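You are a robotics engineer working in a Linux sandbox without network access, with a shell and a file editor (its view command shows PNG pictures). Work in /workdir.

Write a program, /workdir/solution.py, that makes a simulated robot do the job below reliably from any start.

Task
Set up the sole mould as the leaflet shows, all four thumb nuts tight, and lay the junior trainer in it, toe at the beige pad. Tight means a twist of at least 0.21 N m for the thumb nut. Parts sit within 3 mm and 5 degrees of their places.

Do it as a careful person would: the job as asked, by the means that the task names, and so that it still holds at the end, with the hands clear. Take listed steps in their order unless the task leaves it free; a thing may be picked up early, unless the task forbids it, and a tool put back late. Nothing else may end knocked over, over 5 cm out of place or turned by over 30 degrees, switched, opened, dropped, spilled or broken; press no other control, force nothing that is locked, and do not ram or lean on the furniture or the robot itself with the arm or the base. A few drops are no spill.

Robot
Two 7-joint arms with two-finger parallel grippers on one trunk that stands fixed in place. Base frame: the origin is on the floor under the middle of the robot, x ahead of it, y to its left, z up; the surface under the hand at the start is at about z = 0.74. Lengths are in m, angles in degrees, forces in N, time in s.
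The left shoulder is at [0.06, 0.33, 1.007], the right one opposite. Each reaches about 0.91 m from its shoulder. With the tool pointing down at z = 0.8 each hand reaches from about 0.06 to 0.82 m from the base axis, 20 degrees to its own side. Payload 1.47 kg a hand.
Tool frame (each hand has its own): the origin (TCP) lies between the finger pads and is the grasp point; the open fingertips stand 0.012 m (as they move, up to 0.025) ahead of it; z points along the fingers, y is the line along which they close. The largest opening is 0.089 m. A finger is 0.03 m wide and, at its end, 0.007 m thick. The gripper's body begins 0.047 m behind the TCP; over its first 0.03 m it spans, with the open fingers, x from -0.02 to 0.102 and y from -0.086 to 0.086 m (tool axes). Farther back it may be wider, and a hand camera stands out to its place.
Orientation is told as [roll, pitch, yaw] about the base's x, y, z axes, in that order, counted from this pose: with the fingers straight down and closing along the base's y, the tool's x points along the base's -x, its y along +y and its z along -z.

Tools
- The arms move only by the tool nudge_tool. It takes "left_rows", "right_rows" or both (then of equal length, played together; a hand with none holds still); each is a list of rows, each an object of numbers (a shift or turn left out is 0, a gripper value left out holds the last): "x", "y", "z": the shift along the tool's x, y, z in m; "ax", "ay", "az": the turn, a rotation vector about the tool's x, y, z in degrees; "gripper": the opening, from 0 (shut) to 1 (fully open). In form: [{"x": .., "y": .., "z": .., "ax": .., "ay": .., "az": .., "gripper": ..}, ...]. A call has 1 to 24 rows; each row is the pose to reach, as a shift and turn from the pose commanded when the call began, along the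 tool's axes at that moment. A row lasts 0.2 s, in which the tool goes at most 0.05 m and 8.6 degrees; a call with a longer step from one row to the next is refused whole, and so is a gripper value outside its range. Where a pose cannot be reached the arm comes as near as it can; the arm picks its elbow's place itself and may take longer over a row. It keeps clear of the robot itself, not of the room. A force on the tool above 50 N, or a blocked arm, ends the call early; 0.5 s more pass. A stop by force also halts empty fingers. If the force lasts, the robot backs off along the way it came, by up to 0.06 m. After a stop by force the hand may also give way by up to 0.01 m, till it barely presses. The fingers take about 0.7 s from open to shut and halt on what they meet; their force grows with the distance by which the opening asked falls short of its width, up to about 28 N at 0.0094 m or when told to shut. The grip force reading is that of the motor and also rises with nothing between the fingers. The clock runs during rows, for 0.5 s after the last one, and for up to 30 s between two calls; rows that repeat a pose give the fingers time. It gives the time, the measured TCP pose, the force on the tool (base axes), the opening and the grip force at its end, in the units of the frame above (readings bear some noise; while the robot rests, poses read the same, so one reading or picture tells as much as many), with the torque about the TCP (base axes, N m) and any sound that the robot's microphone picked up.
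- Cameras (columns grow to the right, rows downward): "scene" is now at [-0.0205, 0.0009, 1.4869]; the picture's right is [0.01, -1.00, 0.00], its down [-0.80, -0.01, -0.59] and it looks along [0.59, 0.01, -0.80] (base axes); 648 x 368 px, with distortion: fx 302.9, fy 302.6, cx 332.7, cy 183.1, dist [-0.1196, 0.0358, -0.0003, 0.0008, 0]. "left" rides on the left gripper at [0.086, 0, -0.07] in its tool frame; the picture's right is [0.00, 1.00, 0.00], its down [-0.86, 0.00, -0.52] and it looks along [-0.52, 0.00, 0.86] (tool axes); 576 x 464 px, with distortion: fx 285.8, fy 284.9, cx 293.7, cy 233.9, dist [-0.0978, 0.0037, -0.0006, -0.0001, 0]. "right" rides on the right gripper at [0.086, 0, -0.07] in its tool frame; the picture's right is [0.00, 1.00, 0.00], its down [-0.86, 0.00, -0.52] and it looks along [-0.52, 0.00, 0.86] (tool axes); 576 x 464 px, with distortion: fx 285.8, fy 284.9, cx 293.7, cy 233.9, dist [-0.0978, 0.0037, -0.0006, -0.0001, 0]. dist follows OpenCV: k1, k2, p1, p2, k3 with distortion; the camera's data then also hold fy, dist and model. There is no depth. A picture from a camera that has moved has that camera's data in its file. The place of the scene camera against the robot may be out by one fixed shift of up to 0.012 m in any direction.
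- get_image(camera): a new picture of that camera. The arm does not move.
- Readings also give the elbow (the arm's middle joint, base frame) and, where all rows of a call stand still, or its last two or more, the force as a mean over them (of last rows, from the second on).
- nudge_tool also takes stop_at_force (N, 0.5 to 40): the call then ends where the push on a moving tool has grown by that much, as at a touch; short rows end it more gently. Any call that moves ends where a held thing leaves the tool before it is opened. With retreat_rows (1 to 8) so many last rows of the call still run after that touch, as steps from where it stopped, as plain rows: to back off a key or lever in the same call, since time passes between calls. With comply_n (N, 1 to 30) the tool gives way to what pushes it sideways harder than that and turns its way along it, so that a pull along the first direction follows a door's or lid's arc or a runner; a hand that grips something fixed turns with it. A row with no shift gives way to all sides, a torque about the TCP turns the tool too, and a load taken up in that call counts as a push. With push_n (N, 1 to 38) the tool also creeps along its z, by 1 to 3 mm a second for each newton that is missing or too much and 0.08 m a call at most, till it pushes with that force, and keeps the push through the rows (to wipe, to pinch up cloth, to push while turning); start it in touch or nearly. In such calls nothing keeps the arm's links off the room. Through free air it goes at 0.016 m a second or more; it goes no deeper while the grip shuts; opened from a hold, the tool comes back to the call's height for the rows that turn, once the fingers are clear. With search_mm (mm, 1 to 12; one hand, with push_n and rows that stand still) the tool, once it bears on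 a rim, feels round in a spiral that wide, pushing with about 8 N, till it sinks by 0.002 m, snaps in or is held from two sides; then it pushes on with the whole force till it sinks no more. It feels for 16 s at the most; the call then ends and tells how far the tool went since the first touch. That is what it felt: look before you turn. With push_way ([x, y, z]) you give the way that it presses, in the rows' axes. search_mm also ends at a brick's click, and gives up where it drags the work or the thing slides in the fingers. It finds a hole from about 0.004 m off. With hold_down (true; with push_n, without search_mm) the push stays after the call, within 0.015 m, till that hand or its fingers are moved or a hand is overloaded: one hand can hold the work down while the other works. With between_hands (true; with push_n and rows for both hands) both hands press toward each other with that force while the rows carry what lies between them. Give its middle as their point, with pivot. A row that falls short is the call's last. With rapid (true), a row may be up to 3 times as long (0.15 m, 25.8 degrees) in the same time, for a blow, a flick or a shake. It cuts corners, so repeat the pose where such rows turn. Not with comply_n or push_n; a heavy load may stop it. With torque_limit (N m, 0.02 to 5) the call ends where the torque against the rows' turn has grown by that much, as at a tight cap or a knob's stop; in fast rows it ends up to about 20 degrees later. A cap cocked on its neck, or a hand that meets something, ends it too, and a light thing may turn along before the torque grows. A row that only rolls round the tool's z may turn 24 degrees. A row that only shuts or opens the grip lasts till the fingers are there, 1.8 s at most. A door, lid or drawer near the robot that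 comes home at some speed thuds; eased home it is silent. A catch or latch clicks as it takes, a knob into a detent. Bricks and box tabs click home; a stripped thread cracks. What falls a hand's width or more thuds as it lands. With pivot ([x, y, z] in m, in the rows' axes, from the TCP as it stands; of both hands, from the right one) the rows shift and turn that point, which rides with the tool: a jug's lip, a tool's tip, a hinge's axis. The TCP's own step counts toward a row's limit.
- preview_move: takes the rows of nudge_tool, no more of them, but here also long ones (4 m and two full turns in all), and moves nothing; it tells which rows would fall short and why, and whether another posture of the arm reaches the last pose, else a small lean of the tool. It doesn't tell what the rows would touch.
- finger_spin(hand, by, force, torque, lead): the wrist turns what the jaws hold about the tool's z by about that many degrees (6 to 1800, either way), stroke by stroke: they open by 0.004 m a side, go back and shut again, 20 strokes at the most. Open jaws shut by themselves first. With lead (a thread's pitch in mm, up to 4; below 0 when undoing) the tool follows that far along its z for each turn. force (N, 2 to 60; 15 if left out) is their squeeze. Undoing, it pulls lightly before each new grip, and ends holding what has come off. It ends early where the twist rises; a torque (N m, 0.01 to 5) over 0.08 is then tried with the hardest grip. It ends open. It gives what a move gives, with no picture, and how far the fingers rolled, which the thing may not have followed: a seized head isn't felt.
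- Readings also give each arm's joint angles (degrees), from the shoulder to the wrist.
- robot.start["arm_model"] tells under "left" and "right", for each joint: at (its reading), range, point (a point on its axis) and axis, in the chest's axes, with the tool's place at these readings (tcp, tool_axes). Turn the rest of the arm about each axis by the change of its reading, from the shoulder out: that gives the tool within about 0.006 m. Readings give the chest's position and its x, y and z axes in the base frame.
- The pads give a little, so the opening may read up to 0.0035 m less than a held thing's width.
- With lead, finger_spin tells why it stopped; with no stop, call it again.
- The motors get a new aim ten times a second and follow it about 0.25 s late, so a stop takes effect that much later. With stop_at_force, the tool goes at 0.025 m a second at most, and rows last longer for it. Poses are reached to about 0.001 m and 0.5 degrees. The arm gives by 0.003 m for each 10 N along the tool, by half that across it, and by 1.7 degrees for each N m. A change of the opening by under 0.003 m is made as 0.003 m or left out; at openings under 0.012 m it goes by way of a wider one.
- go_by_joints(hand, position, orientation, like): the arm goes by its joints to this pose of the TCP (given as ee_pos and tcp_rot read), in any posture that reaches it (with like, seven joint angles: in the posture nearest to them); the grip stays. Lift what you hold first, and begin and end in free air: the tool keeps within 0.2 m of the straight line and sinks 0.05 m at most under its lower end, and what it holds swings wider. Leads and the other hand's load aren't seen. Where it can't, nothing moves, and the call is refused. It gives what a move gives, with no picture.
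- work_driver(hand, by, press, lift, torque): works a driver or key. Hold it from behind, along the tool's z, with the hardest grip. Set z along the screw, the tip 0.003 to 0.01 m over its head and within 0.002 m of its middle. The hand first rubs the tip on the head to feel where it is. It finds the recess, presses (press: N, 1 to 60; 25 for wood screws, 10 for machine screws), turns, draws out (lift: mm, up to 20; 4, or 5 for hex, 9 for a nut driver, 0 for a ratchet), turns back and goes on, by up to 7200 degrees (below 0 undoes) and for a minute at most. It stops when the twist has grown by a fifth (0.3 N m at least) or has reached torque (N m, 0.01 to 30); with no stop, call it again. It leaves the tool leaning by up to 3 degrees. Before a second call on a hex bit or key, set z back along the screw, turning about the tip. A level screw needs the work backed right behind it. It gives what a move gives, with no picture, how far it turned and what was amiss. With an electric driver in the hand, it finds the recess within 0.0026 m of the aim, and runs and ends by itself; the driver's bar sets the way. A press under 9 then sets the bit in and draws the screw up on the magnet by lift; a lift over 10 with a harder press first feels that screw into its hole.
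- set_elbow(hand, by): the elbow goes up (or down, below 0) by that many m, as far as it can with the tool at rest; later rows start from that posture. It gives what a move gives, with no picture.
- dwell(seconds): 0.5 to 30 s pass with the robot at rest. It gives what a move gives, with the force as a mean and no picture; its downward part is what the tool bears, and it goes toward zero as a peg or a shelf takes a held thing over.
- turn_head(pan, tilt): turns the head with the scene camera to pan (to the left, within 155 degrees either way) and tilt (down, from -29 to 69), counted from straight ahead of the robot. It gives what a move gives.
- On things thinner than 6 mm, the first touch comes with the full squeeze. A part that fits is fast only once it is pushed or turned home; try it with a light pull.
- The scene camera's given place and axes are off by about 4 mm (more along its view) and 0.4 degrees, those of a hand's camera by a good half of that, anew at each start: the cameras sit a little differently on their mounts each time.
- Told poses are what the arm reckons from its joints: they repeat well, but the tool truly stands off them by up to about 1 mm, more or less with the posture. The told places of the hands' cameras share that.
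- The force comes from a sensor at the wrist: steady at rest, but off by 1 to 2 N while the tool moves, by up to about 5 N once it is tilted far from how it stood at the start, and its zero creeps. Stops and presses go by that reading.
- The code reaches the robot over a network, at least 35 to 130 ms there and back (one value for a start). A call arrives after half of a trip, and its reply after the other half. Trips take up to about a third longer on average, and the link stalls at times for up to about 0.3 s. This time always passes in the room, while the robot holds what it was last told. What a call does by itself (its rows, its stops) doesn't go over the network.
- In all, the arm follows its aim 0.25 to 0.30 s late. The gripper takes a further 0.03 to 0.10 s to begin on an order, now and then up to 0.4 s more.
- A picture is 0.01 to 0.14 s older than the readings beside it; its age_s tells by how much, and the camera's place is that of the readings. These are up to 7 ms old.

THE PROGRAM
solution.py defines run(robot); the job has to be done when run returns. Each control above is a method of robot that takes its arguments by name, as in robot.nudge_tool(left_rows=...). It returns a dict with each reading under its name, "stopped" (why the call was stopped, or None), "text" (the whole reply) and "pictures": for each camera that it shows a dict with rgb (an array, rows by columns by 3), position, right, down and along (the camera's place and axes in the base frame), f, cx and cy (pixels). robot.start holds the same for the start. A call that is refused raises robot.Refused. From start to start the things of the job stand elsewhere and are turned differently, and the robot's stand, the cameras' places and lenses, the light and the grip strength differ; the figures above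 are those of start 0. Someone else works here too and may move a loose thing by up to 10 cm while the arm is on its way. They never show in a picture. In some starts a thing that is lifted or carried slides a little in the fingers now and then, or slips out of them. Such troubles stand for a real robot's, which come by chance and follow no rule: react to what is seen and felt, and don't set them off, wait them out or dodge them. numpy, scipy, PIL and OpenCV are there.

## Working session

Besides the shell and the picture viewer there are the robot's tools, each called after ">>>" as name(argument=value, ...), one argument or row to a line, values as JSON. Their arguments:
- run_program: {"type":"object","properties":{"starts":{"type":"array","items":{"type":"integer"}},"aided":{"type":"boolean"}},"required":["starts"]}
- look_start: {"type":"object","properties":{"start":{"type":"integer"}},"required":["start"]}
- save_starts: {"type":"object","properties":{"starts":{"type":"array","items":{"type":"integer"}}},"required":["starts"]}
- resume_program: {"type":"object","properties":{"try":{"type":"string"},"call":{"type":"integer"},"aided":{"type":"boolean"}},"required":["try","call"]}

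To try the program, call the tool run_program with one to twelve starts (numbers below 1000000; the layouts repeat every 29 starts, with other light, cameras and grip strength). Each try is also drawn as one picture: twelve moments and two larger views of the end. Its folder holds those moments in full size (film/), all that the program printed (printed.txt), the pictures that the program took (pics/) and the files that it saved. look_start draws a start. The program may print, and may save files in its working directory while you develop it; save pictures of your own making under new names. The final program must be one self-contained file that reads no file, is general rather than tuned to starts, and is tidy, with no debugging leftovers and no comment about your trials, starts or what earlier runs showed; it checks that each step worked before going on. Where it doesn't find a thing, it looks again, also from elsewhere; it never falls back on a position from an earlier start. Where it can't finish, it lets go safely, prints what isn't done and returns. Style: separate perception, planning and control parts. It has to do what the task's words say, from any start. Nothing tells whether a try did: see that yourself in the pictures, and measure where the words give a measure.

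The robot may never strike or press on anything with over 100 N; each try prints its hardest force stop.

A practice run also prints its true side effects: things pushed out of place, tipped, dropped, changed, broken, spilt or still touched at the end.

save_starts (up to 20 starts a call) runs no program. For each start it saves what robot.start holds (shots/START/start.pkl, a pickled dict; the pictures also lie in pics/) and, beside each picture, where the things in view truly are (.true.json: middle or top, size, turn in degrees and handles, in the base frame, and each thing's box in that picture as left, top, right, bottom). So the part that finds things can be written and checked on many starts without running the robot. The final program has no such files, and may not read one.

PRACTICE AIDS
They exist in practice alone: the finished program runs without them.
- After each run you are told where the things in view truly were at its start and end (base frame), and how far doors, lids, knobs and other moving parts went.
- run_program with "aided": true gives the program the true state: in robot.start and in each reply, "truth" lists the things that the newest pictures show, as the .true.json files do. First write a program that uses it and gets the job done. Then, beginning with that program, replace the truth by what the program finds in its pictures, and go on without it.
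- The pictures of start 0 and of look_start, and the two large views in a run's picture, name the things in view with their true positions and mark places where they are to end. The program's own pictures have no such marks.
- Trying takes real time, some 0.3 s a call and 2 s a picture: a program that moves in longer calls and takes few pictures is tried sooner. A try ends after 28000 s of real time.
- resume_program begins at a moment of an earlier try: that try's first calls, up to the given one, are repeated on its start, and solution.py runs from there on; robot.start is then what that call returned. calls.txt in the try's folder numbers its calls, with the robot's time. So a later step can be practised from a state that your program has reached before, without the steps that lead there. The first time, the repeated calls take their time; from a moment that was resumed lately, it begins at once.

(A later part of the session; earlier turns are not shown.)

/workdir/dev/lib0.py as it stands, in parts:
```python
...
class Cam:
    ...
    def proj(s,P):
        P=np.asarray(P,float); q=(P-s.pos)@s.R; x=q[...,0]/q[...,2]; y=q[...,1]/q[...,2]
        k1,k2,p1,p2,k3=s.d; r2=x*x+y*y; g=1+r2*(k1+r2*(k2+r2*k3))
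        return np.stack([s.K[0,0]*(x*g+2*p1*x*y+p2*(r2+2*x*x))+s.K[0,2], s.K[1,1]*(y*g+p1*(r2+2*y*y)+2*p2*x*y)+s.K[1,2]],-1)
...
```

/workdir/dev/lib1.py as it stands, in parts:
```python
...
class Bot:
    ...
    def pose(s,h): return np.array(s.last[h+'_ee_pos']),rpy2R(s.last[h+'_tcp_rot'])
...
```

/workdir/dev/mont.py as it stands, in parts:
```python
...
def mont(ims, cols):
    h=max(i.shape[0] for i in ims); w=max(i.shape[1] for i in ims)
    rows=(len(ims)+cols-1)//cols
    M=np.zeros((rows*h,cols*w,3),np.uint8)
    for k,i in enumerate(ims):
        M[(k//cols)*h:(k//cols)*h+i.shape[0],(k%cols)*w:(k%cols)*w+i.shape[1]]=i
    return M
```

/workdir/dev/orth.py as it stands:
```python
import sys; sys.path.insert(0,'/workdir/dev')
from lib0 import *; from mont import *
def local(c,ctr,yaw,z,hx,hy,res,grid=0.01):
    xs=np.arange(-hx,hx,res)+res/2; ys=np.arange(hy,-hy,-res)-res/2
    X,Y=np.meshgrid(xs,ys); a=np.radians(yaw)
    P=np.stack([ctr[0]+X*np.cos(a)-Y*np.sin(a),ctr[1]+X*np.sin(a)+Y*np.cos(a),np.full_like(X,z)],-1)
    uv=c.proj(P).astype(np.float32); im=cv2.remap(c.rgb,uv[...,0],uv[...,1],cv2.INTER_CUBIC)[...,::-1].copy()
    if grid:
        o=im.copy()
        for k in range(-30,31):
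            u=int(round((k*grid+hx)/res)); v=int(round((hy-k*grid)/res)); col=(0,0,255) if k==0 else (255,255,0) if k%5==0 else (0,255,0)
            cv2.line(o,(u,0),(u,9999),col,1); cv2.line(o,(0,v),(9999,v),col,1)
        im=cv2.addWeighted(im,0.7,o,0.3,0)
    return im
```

View /workdir/tmp/a.png

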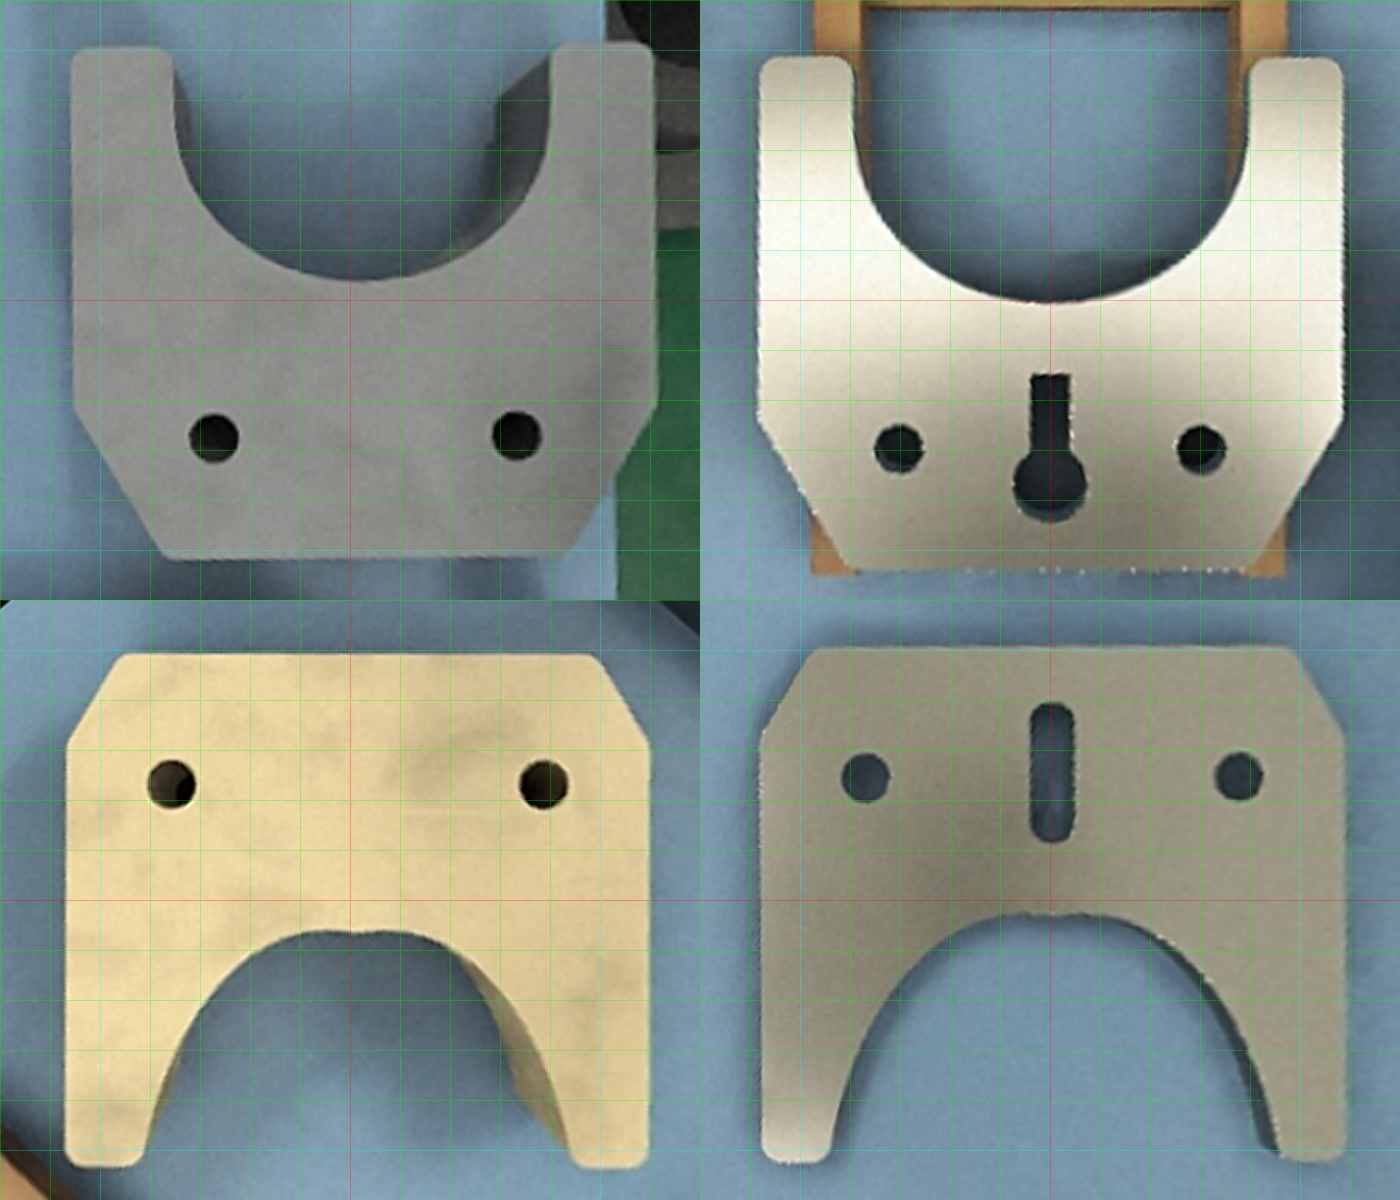

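View /workdir/tmp/b.png

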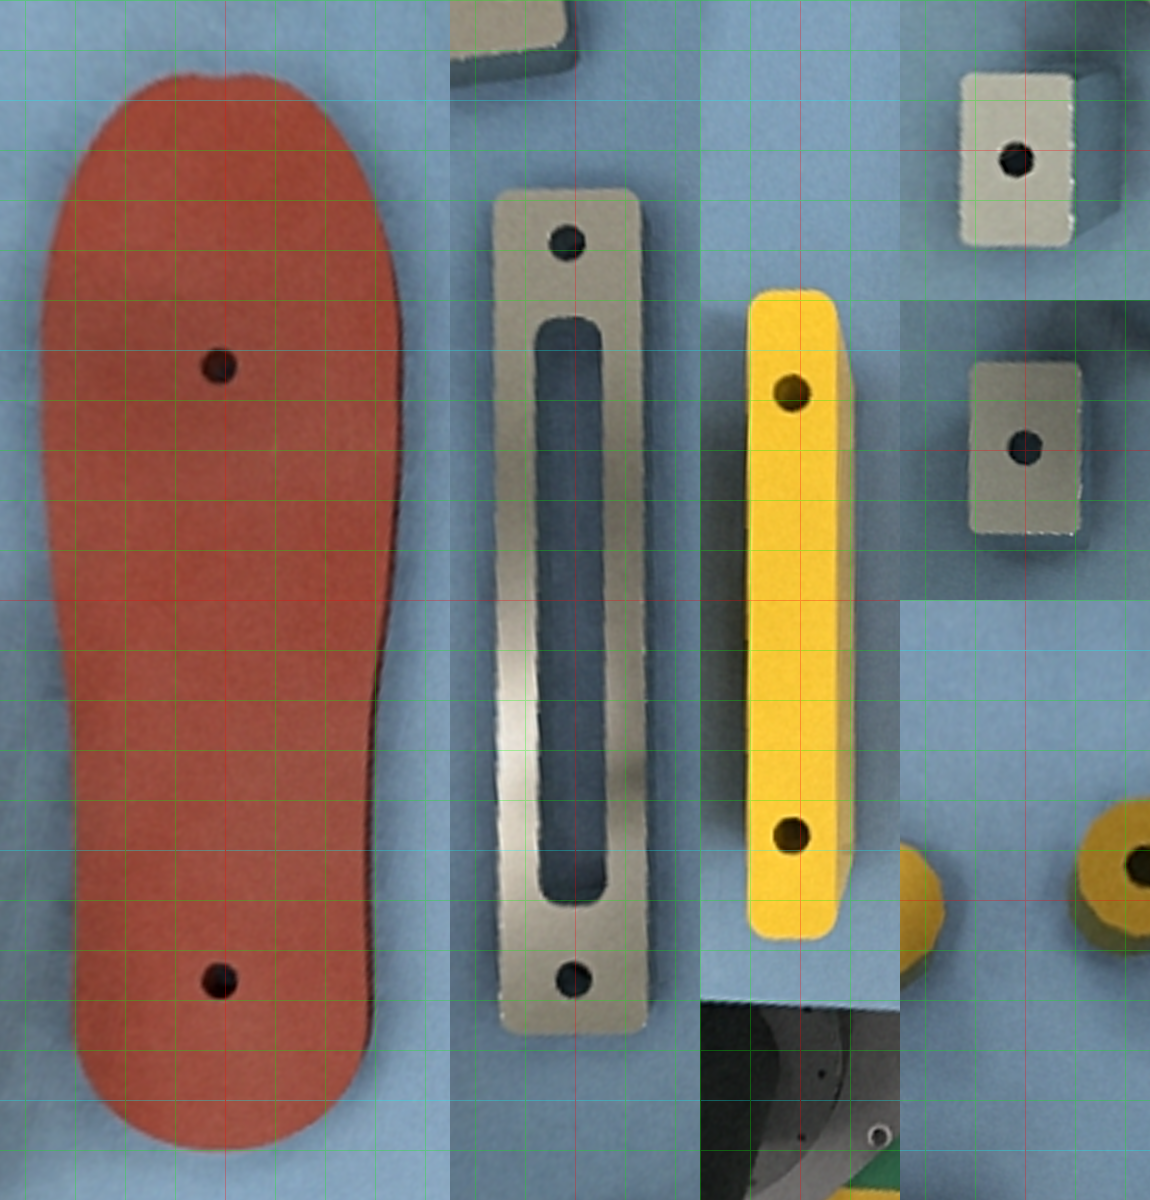

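View /workdir/tmp/c.png

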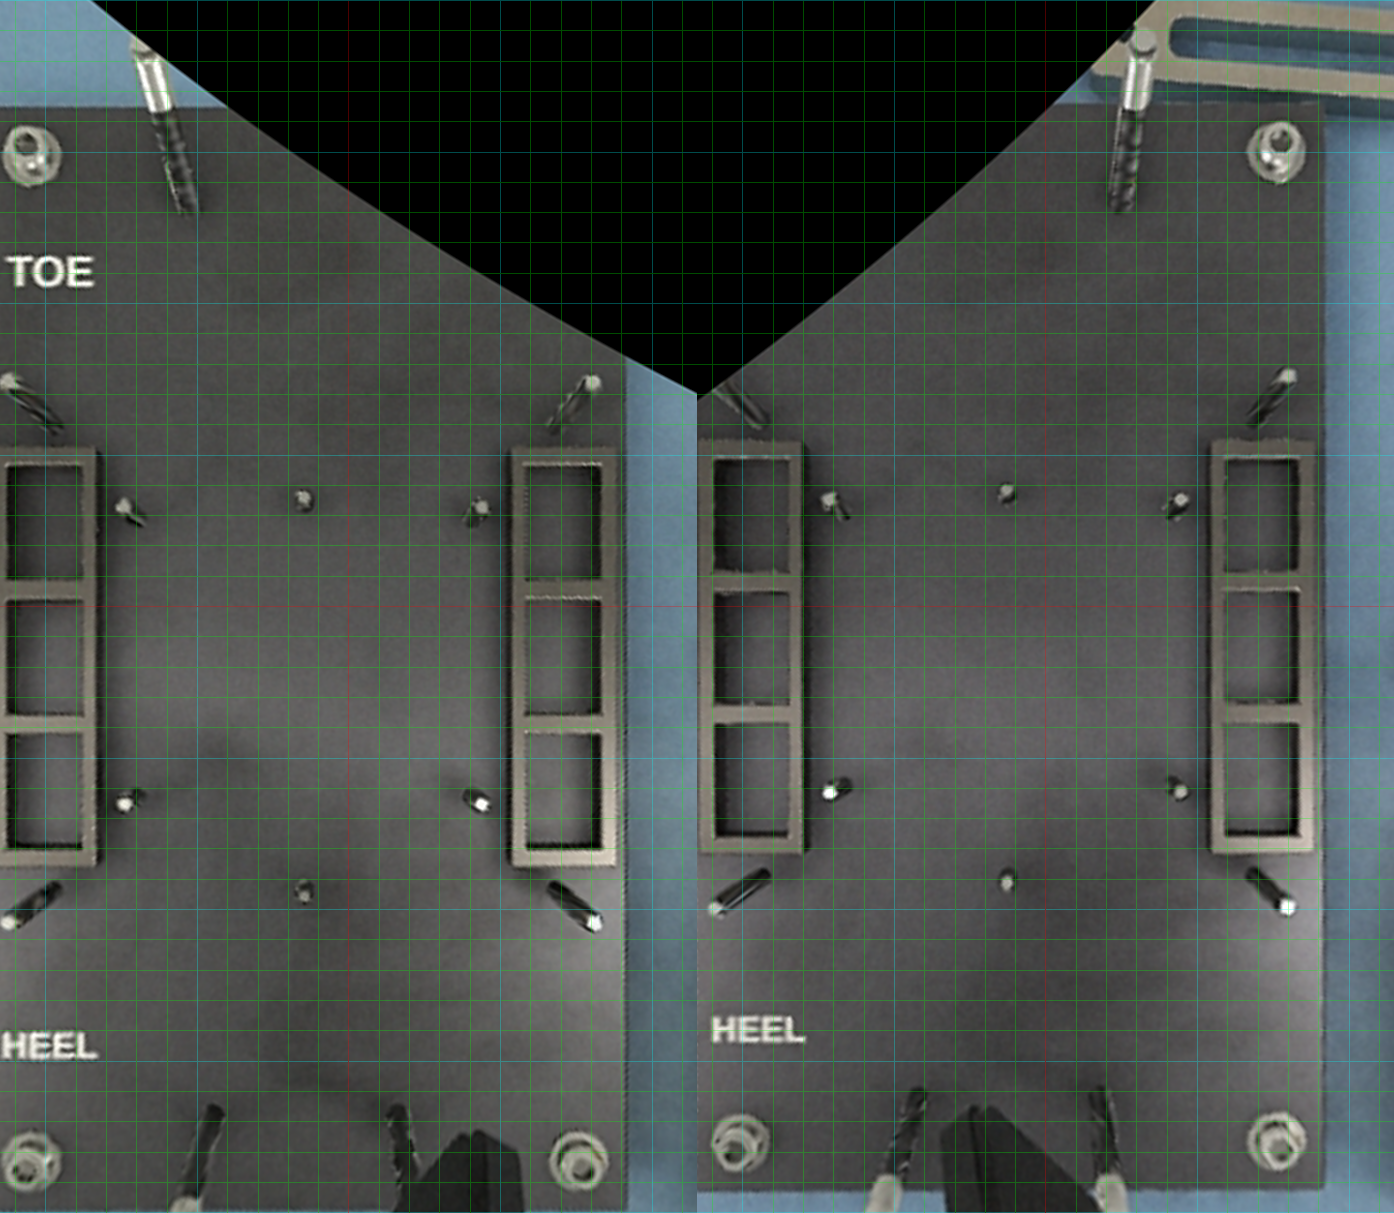

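```bash
cd /workdir; cat > dev/ba.py <<'E'
import sys; sys.path.insert(0,'/workdir/dev')
from orth import *
from scipy.optimize import least_squares
from scipy.interpolate import CubicSpline
CAMOFF=np.array([0.086,0,-0.07])
def rv(v): return Rot.from_rotvec(v).as_matrix()
def corr(c,d,e=None):
    import copy; k=copy.copy(c); k.pos=c.pos+c.R@d[:3]*1e-3; k.R=c.R@rv(np.radians(d[3:6]))
    if len(d)>6: k.K=c.K.copy(); k.K[0,0]*=1+d[6]*1e-3; k.K[1,1]*=1+d[6]*1e-3
    if e is not None: k.pos=k.pos+e[:3]*1e-3; k.R=rv(np.radians(e[3:6]))@k.R
    return k
def seg(a,b,n,z):
    a=np.array(a,float);b=np.array(b,float);f=(np.arange(n)+.5)/n; P=a+(b-a)*f[:,None]; t=(b-a)/np.linalg.norm(b-a)
    return np.c_[P,np.full(n,z),np.tile(t,(n,1)),np.zeros(n)]
def rect(cx,cy,w,l,z,nw,nl,m=1.5):
    w/=2;l/=2
    return np.vstack([seg((cx-w+m,cy-l),(cx+w-m,cy-l),nw,z),seg((cx+w,cy-l+m),(cx+w,cy+l-m),nl,z),seg((cx+w-m,cy+l),(cx-w+m,cy+l),nw,z),seg((cx-w,cy+l-m),(cx-w,cy-l+m),nl,z)])
def circ(cx,cy,r,z,n):
    a=np.arange(n)*2*np.pi/n; return np.c_[cx+r*np.cos(a),cy+r*np.sin(a),np.full(n,z),-np.sin(a),np.cos(a),np.zeros(n)]
def world(E,pose):
    R=rv([0,0,np.radians(pose[2])]); return E[:,:3]@R.T*1e-3+[pose[0]*1e-3,pose[1]*1e-3,0.74],E[:,3:]@R.T
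def prep(c):
    c.img=cv2.GaussianBlur(c.rgb.astype(np.float32),(0,0),0.6)
    m=np.ones(c.rgb.shape[:2],np.uint8); 
    cv2.fillPoly(m,[np.array([(0,390),(150,275),(190,275),(200,340),(175,425),(400,425),(375,340),(385,275),(425,275),(576,390),(576,464),(0,464)])],0)
    m[:4]=0;m[:,:4]=0;m[:,-4:]=0; c.mask=m; return c
def search(c,P,T,reach,thr=5):
    q=(P-c.pos)@c.R; ok=(q[:,2]>0.02)&(np.hypot(q[:,0],q[:,1])<1.5*q[:,2])
    uv=c.proj(P); t=c.proj(P+T*1e-4)-uv; t/=np.linalg.norm(t,axis=1)[:,None]; n=np.c_[t[:,1],-t[:,0]]
    uv=np.where(ok[:,None],uv,-99)
    ok&=cv2.remap(c.mask,uv[:,:1].astype(np.float32),uv[:,1:].astype(np.float32),cv2.INTER_NEAREST)[:,0]>0
    s=np.arange(-reach-1,reach+1.01,0.25); pr=0
    for o in(-1,0,1):
        m=(uv[:,None]+n[:,None]*s[None,:,None]+o*t[:,None]).astype(np.float32); pr=pr+cv2.remap(c.img,m[...,0],m[...,1],cv2.INTER_CUBIC)/3
    g=np.linalg.norm(pr[:,4:]-pr[:,:-4],axis=2); s=s[2:-2]
    pk=(g[:,1:-1]>=g[:,:-2])&(g[:,1:-1]>g[:,2:]); sc=np.where(pk,np.minimum(g[:,1:-1],25)*np.exp(-0.5*(s[1:-1]/reach*1.3)**2),0)
    k=sc.argmax(1)+1; i=np.arange(len(k)); a,b,d=g[i,k-1],g[i,k],g[i,k+1]
    off=s[k]+0.25*0.5*(a-d)/np.minimum(a-2*b+d,-1e-6)
    ok&=(sc.max(1)>0)&(b>thr)
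    return ok,uv+n*off[:,None],n
def draw(c,P,sc=3,crop=None):
    im=cv2.resize(c.rgb[...,::-1],None,fx=sc,fy=sc,interpolation=cv2.INTER_CUBIC)
    for u,v in c.proj(P): 
        if abs(u)<2000 and abs(v)<2000: cv2.circle(im,(int((u+.5)*sc*16-8),int((v+.5)*sc*16-8)),16,(0,0,255),-1,16,4)
    return im
E
cat > dev/fitbase.py <<'E'
from ba import *
L=pickle.load(open('/workdir/runs/005_start0/views.pkl','rb'))
V=[(h,prep(Cam(p))) for n,h,p,r,t in L if n=='base']
names='W L h hp px py pitch iw il ow ol bx by br bz'.split()
th0=np.array([211,360,12,18,83.5,1,43,24.5,36.5,33,134,90,164,9.5,13.5])
def model(th):
    W,Ln,h,hp,px,py,pitch,iw,il,ow,ol,bx,by,br,bz=th
    E=[rect(0,0,W,Ln,h,30,50,3)]
    for s in(-1,1):
        E.append(rect(s*px,py,ow,ol,hp,4,20))
        for k in(-1,0,1): E.append(rect(s*px,py+k*pitch,iw,il,hp,4,6))
        for k in(-1,1): E.append(circ(s*bx,k*by,br,bz,12))
    return np.vstack(E)
nv=len(V); nt=len(th0)
x=np.r_[554,61.5,-90,np.zeros(14),th0,np.zeros(6*nv)]
def cams(x): return [corr(c,x[3:10] if h=='left' else x[10:17],x[17+nt+6*i:23+nt+6*i]) for i,(h,c) in enumerate(V)]
for it,reach in enumerate((8,6,4,3,2,2,1.5,1.5)):
    P,T=world(model(x[17:17+nt]),x[:3]); M=[search(c,P,T,reach) for c in cams(x)]
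    def res(x):
        P,T=world(model(x[17:17+nt]),x[:3])
        r=np.concatenate([((c.proj(P[ok])-q[ok])*n[ok]).sum(1) for c,(ok,q,n) in zip(cams(x),M)])
        s=reach/4; r=np.sign(r)*s*np.sqrt(np.log1p((r/s)**2))
        pri=np.r_[x[3:17]/np.tile([3,3,3,.3,.3,.3,3],2),(x[17:17+nt]-th0)/(0.1 if it<2 else 5),x[17+nt:]/np.tile([.4,.4,.4,.05,.05,.05],nv)]
        return np.r_[r/1.0,pri]
    x=least_squares(res,x,max_nfev=5).x
    r=res(x)[:sum(m[0].sum() for m in M)]; print(reach,len(r),np.median(abs(r)))
np.set_printoptions(precision=2,suppress=True,linewidth=150)
print(x[:3],x[3:10],x[10:17]); print(dict(zip(names,np.round(x[17:17+nt],2).tolist()))); print(x[17+nt:].reshape(-1,6))
pickle.dump((x[:3],x[3:10],x[10:17],cams(x)),open('/workdir/tmp/base_cal.pkl','wb'))
P,T=world(model(x[17:17+nt]),x[:3]); cv2.imwrite('/workdir/tmp/a.png',draw(cams(x)[1],P,2.5))
E
cd dev; time python3 fitbase.py
```

```text
8 7466 1.0074216276252446
6 7465 0.6345695907540164
4 7459 0.4203528695721678
3 7415 0.285724479974705
2 7297 0.2317100669457308
2 7348 0.22633117339924458
1.5 7396 0.20666126287667747
1.5 7392 0.20367687832736783
[554.3   60.75 -90.03] [-0.04 -1.85  0.73  0.01 -0.05  0.07  0.85] [-1.79 -0.29 -3.13 -0.23 -0.13  0.05  0.88]
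{'W': 209.63, 'L': 359.49, 'h': 16.62, 'hp': 26.37, 'px': 81.07, 'py': -0.1, 'pitch': 41.98, 'iw': 23.72, 'il': 36.01, 'ow': 32.37, 'ol': 130.83, 'bx': 87.92, 'by': 161.84, 'br': 9.4, 'bz': 19.16}
[[ 0.09  0.06 -0.18 -0.   -0.02  0.01]
 [ 0.13 -0.01 -0.13 -0.   -0.01 -0.01]
 [ 0.18 -0.12  0.3  -0.01 -0.02 -0.01]
 [ 0.15  0.11  0.27  0.01 -0.03  0.01]
 [ 0.19 -0.2   0.09 -0.03 -0.04  0.  ]
 [ 0.32 -0.11 -0.   -0.01 -0.03  0.02]
 [ 0.13  0.22  0.1   0.   -0.01 -0.01]
 [ 0.11 -0.09 -0.01 -0.   -0.02 -0.01]
 [ 0.27  0.21  0.04  0.   -0.02  0.01]
 [ 0.08  0.15 -0.12 -0.   -0.01  0.  ]
 [ 0.1  -0.11 -0.11 -0.01 -0.01  0.01]
 [ 0.01  0.04 -0.05 -0.   -0.01 -0.  ]
 [-0.21  0.    0.03 -0.   -0.    0.01]
 [-0.08 -0.01  0.2  -0.01  0.02 -0.  ]
 [-0.19 -0.06 -0.21 -0.01  0.02 -0.  ]
 [-0.04 -0.1   0.14 -0.01 -0.   -0.01]
 [-0.24  0.07  0.21  0.    0.03 -0.02]
 [ 0.01 -0.02  0.23  0.01  0.   -0.01]
 [-0.33 -0.05 -0.15 -0.01  0.02  0.02]
 [-0.24 -0.03 -0.15 -0.    0.    0.01]
 [-0.2   0.07 -0.17  0.    0.01 -0.01]
 [-0.25 -0.12 -0.43 -0.02  0.03  0.02]
 [ 0.03  0.09  0.03  0.01  0.    0.01]
 [ 0.    0.02 -0.05 -0.   -0.   -0.01]]
real	0m28.264s
user	0m36.071s
sys	0m0.795s
```

View /workdir/tmp/a.png

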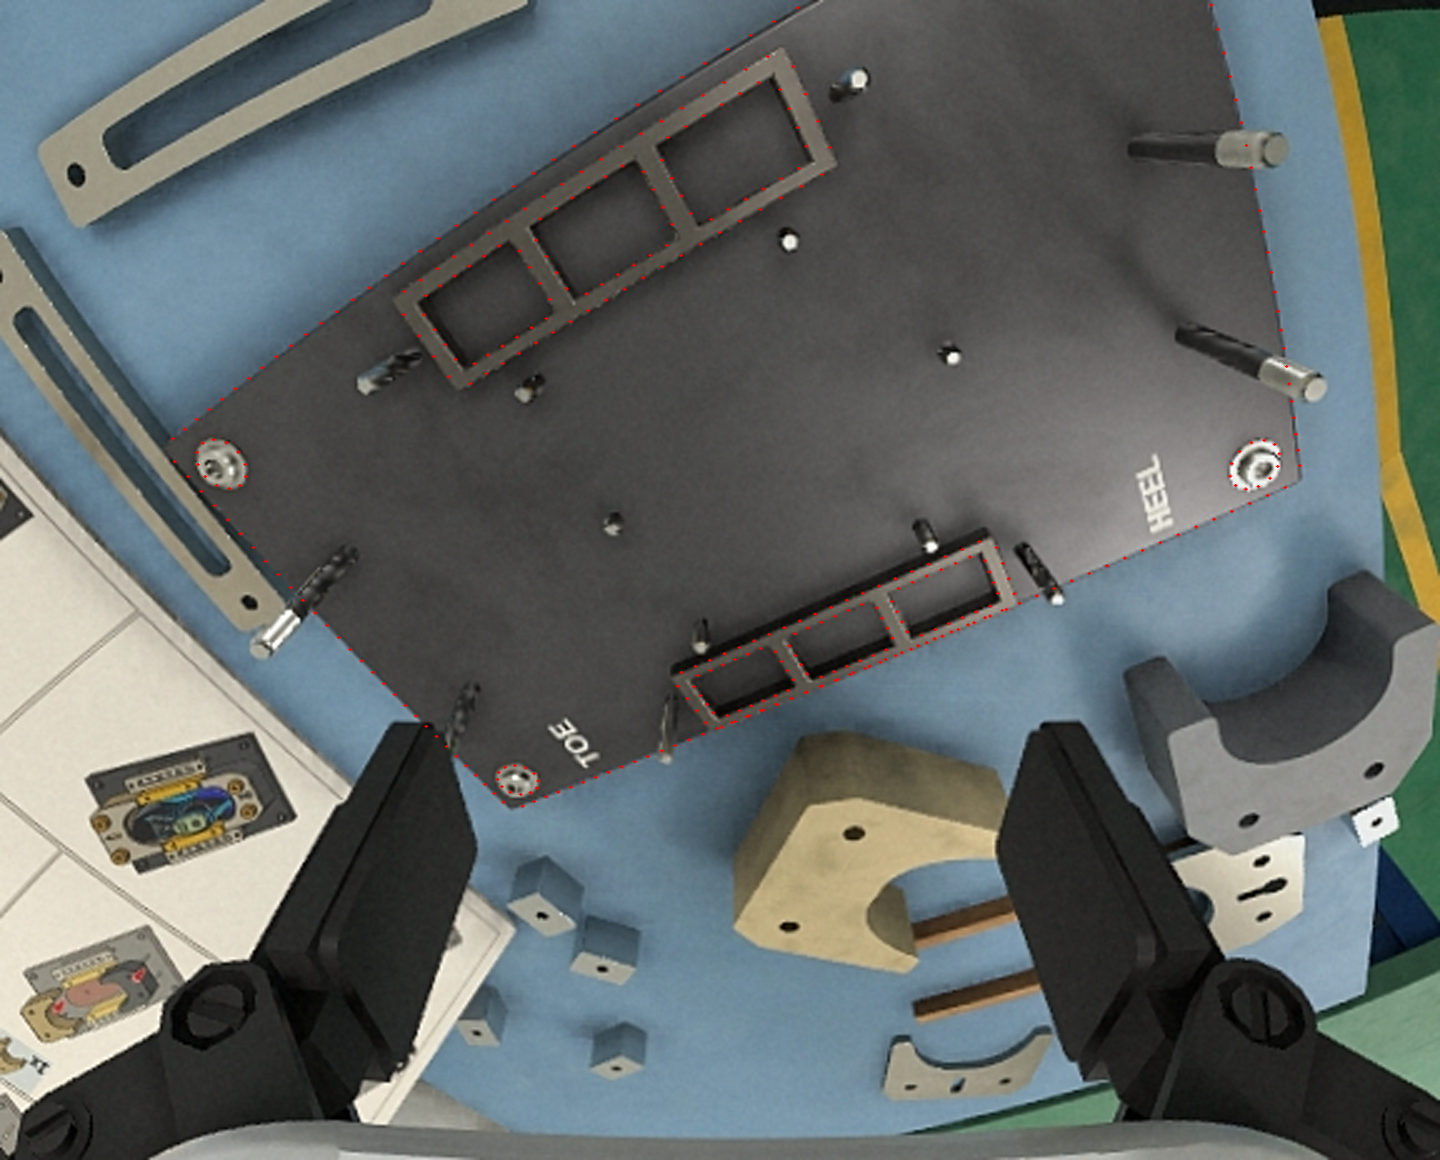

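```bash
cd /workdir/dev; cat > fitpins.py <<'E'
from ba import *
np.set_printoptions(precision=2,suppress=True,linewidth=150)
pose,dl,dr,C=pickle.load(open('/workdir/tmp/base_cal.pkl','rb'))
G=[cv2.GaussianBlur(c.rgb.astype(np.float32).mean(2),(0,0),1.2) for c in C]
def val(E):
    P,_=world(np.c_[E,np.zeros_like(E)],pose); S=0;N=0
    for c,g in zip(C,G):
        q=(P-c.pos)@c.R; uv=c.proj(P).astype(np.float32); ok=(np.hypot(q[:,0],q[:,1])<1.4*q[:,2])&(cv2.remap(c.mask,uv[:,:1],uv[:,1:],cv2.INTER_NEAREST)[:,0]>0)
        S=S+ok*np.minimum(cv2.remap(g,uv[:,:1],uv[:,1:],cv2.INTER_LINEAR)[:,0],150); N=N+ok
    return S/np.maximum(N,1)
tiles=[]
for x,y,z,r in [(0,50,25,1.8),(0,-75,25,1.8),(55,45,30,1.8),(-55,-45,30,1.8),(81,75,49,1.8),(-81,-75,49,1.8),(37,148,79,3),(-37,148,79,3),(30,-146,79,3),(-30,-146,79,3)]:
    g=np.stack(np.meshgrid(np.arange(-4,4.1,.5)+x,np.arange(-5,5.1,.5)+y,np.arange(-6,6.1,.5)+z),-1).reshape(-1,3)
    if r<2.5: p=g[val(g).argmax()]
    else:
        best=None
        for zz in np.arange(z-6,z+8,1.):
          for yy in np.arange(y-5,y+5,1.):
            P,T=world(circ(x,yy,3,zz,12),pose); s=sum(search(c,P,T,1,12)[0].sum() for c in C)
            if best is None or s>best[0]: best=(s,x,yy,zz)
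        p=np.array(best[1:])
    t=np.r_[p,r]
    for reach in (2,1.5,1,1):
        P,T=world(circ(t[0],t[1],t[3],t[2],16),pose); M=[search(c,P,T,reach,10) for c in C]
        def res(t):
            P,T=world(circ(t[0],t[1],t[3],t[2],16),pose)
            return np.concatenate([((c.proj(P[ok])-q[ok])*n[ok]).sum(1) for c,(ok,q,n) in zip(C,M)])
        t=least_squares(res,t,loss='cauchy',f_scale=0.3).x
    print(p,t,np.median(abs(res(t))))
    P,T=world(circ(t[0],t[1],t[3],t[2],8),pose)
    if abs(t[0])>1 and t[0]>0 or t[1]<-70 and abs(t[0])<1:
      row=[]
      for i in sorted(range(len(C)),key=lambda i:np.linalg.norm(C[i].pos-P[0]))[:14]:
        c=C[i]; u,v=c.proj(P.mean(0)).round().astype(int)
        if 25<u<550 and 25<v<300 and len(row)<5: row.append(draw(c,P,6)[(v-22)*6:(v+22)*6,(u-22)*6:(u+22)*6])
      tiles+=row+[np.zeros((1,1,3),np.uint8)]*(5-len(row))
cv2.imwrite('/workdir/tmp/a.png',mont(tiles,5))
E
python3 fitpins.py
cat > fitparts.py <<'E'
from ba import *
np.set_printoptions(precision=2,suppress=True,linewidth=200)
pose,dl,dr,_=pickle.load(open('/workdir/tmp/base_cal.pkl','rb'))
L=pickle.load(open('/workdir/runs/005_start0/views.pkl','rb'))
def cam(i):
    c=corr(prep(Cam(L[i][2])),dl if L[i][1]=='left' else dr); c.pos=c.pos-[0,0,0.0005]; return c
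def fit(name,views,pose0,th0,model,fix=()):
    C=[cam(i) for i in views]; th0=np.array(th0,float); nt=len(th0); x=np.r_[pose0,th0,np.zeros(3*len(C))]
    cams=lambda x:[corr(c,np.zeros(6),np.r_[x[3+nt+3*i:6+nt+3*i],0,0,0]) for i,c in enumerate(C)]
    for it,reach in enumerate((6,4,3,2,1.5,1.5)):
        P,T=world(model(x[3:3+nt]),x[:3]); M=[search(c,P,T,reach,8) for c in cams(x)]
        def res(x):
            P,T=world(model(x[3:3+nt]),x[:3])
            r=np.concatenate([((c.proj(P[ok])-q[ok])*n[ok]).sum(1) for c,(ok,q,n) in zip(cams(x),M)])
            s=reach/4; r=np.sign(r)*s*np.sqrt(np.log1p((r/s)**2))
            return np.r_[r,(x[3:3+nt]-th0)/(0.05 if it<1 else 6),x[3+nt:]/0.5]
        x=least_squares(res,x,max_nfev=8).x
    r=res(x)[:sum(m[0].sum() for m in M)]
    print(name,x[:3],x[3:3+nt],'res %.2f'%np.median(abs(r)))
    return x
def poly(pts,z,m=2.5,d=3):
    return [seg(a+(b-a)/np.linalg.norm(b-a)*m,b-(b-a)/np.linalg.norm(b-a)*m,n,z) for (a,b),n in zip(zip(pts[:-1],pts[1:]),d)]
def mirror(E):
    F=E.copy(); F[:,0]*=-1; F[:,4]*=-1; return np.vstack([E,F])
def radial(c,ang,rad,z,n):
    sp=CubicSpline(ang,rad); a=np.linspace(ang[0],ang[-1],n); f=lambda a:np.c_[c[0]+sp(a)*np.sin(np.radians(a)),c[1]+c[2]*sp(a)*np.cos(np.radians(a))]
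    P=f(a); t=f(a+.01)-f(a-.01); t/=np.linalg.norm(t,axis=1)[:,None]; return np.c_[P,np.full(n,z),t,np.zeros(n)]
ANG=np.arange(0,91,10.)
def U(th,sgn):
    z,hx,hy,hr,bx,cy,w,l=th[:8]   # back at +sgn
    pts=np.array([(0,l),(bx,l),(w,cy),(w,-l),(w-14,-l)])*[1,sgn]
    return mirror(np.vstack(poly(pts,z,d=(10,6,20,3))+[circ(hx,hy*sgn,hr,z,14),radial((0,-45*sgn,sgn),ANG,th[8:],z,30)]))
out={}
out['heelpad']=fit('heelpad',(13,14,15),(397,288,179),[42,30,27,4.9,40,21,58,51]+[41,41,41,41.5,42,42,41,39.5,38,37.5],lambda t:U(t,-1))
out['heelplate']=fit('heelplate',(16,17,18),(441,424,-92),[18,30,27,4.9,40,21,58,51]+[43,43,43,43.5,44,44,43,41.5,40,39.5],lambda t:U(t,-1))
out['toepad']=fit('toepad',(21,22,23),(599,270,-138),[42,37,25,4.9,47,32,58,51]+[41,42,43,42,41,39.5,38.5,38.5,39,41],lambda t:U(t,1))
out['toeplate']=fit('toeplate',(19,20),(637,567,-27),[6,37,25,4.9,47,32,58,51]+[43,44,45,44,43,41.5,40.5,40.5,41,43],lambda t:U(t,1))
fit('cover',(39,40,41),(623,-115,-102),[9,30,172,75,3.5,14,120],lambda t:np.vstack([rect(0,0,t[1],t[2],t[0],6,40,4),circ(0,t[3],t[4],t[0],14),circ(0,-t[3],t[4],t[0],14),rect(0,0,t[5],t[6],t[0],2,30,5)]))
fit('yellow',(42,43,44),(433,-170,-87),[50,18,132,45,3.5],lambda t:np.vstack([rect(0,0,t[1],t[2],t[0],4,40,4),circ(0,t[3],t[4],t[0],14),circ(0,-t[3],t[4],t[0],14)]))
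fit('block',(24,25,26),(767,290,-146),[24,22,34,3.5],lambda t:np.vstack([rect(0,0,t[1],t[2],t[0],8,12,2),circ(0,0,t[3],t[0],14)]))
YS=np.array([-85,-70,-55,-40,-25,-10,5,20,35,50,60,70.])
def sole(t):
    z,h1,h2,hr=t[:4]; sp=CubicSpline(YS,t[4:16]); y=np.linspace(-85,70,50); d=sp(y,1)
    side=np.c_[sp(y),y,np.full(50,z),d/np.hypot(d,1),1/np.hypot(d,1),0*y]
    return np.vstack([mirror(np.vstack([side,radial((0,-85,-1),np.arange(0,91,15.),t[16:23],z,20),radial((0,70,1),ANG,t[23:],z,25)])),circ(0,h1,hr,z,16),circ(0,h2,hr,z,16)])
fit('sole',(45,46,47),(495,-240,-90),[10,50,-75,3.5]+[30,29.7,29.7,29.7,30,31.5,33.5,35,36,36.5,36,34.5]+[24.5,25,26,27.5,29,29.7,30]+[39,39.5,40,39.5,38,36.5,35,34,34,34.5],sole)
for i in (48,49):
    c=cam(i); print(c.hit([(600*0+ (676-396)/0.9+70,(757-612)/0.9)] if i==48 else [((940-792)/0.9+70,(710-612)/0.9)],0.755))
p=cam(48).hit(((676-396)/0.9+70,(757-612)/0.9),0.755)
fit('nut',(48,49,52,47),(p[0]*1000,p[1]*1000,0),[15,13,4],lambda t:np.vstack([circ(0,0,t[1],t[0],36),circ(0,0,t[2],t[0],16)]))
c=cam(48); cv2.imwrite('/workdir/tmp/b.png',np.hstack([local(cam(48),p,0,0.755,0.025,0.025,0.0001,0.005),local(cam(49),p,0,0.755,0.025,0.025,0.0001,0.005),local(cam(17),(0.441,0.424-0),-92,0.758,0.025,0.05,0.0002,0.005),local(cam(19),(0.637,0.567),-27,0.746,0.025,0.05,0.0002,0.005)]))
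E
python3 fitparts.py
```

```text
[ 0.  50.  25.5] [ 0.02 50.13 25.44  1.79] 0.16662796400367363
[  0.  -75.   25.5] [  0.06 -74.86  25.96   1.71] 0.15152014971333552
[54.  45.  33.5] [54.13 45.05 33.47  1.84] 0.2326907642893249
[-53.5 -44.5  33.5] [-53.85 -44.9   33.95   1.83] 0.1826301599888702
[81. 75. 52.] [81.07 75.04 52.4   1.86] 0.21585633708790372
[-81. -75.  52.] [-80.83 -74.85  52.84   1.78] 0.16356183232006988
[ 37. 146.  80.] [ 37.18 146.04  80.11   2.89] 0.21679399698731594
[-37. 146.  80.] [-36.79 146.04  80.23   2.91] 0.2143038827138344
[  30. -148.   80.] [  30.11 -147.79   80.38    2.92] 0.2109048288018454
[ -30. -148.   80.] [ -29.83 -147.82   80.48    2.92] 0.1608998099630034
heelpad [395.75 288.19 179.45] [41.12 30.04 26.99  4.82 40.   20.95 58.05 51.03 41.05 41.03 41.12 41.15 41.09 40.81 40.09 39.12 37.99 37.46] res 0.10
heelplate [439.86 424.4  -92.24] [17.4  30.03 27.01  4.79 40.07 21.02 57.96 50.93 43.01 43.11 43.15 43.16 43.1  42.76 42.1  41.1  39.92 39.3 ] res 0.09
toepad [ 598.15  270.65 -138.21] [41.09 37.02 25.05  4.8  47.27 32.94 58.09 51.07 40.65 41.62 42.09 41.68 40.99 40.31 39.89 39.93 40.5  41.75] res 0.07
toeplate [635.79 566.94 -26.93] [ 5.25 37.02 25.03  4.78 47.27 32.98 57.99 51.01 42.59 43.6  44.05 43.67 42.97 42.27 41.84 41.83 42.44 43.72] res 0.09
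cover [ 622.98 -114.2  -101.63] [  8.7   29.99 171.36  74.68   3.61  13.81 119.33] res 0.08
yellow [ 432.06 -169.33  -87.18] [ 49.58  17.93 131.19  44.74   3.66] res 0.08
block [ 766.42  290.78 -146.39] [23.31 22.12 34.12  3.35] res 0.08
sole [ 494.51 -239.36  -90.01] [  8.82  49.9  -75.04   3.56  29.72  29.71  29.35  29.64  30.25  31.89  33.88  35.23  36.11  36.2   36.15  35.06  24.46  24.75  25.5   26.63  27.9   28.95  29.68  38.7   39.86  39.91  38.71  37.21
  35.81  34.91  34.32  34.46  35.11] res 0.09
[[ 0.65 -0.25  0.76]]
[[ 0.65 -0.25  0.76]]
nut [ 651.17 -249.     -7.67] [17.2  13.67  4.11] res 0.12
```

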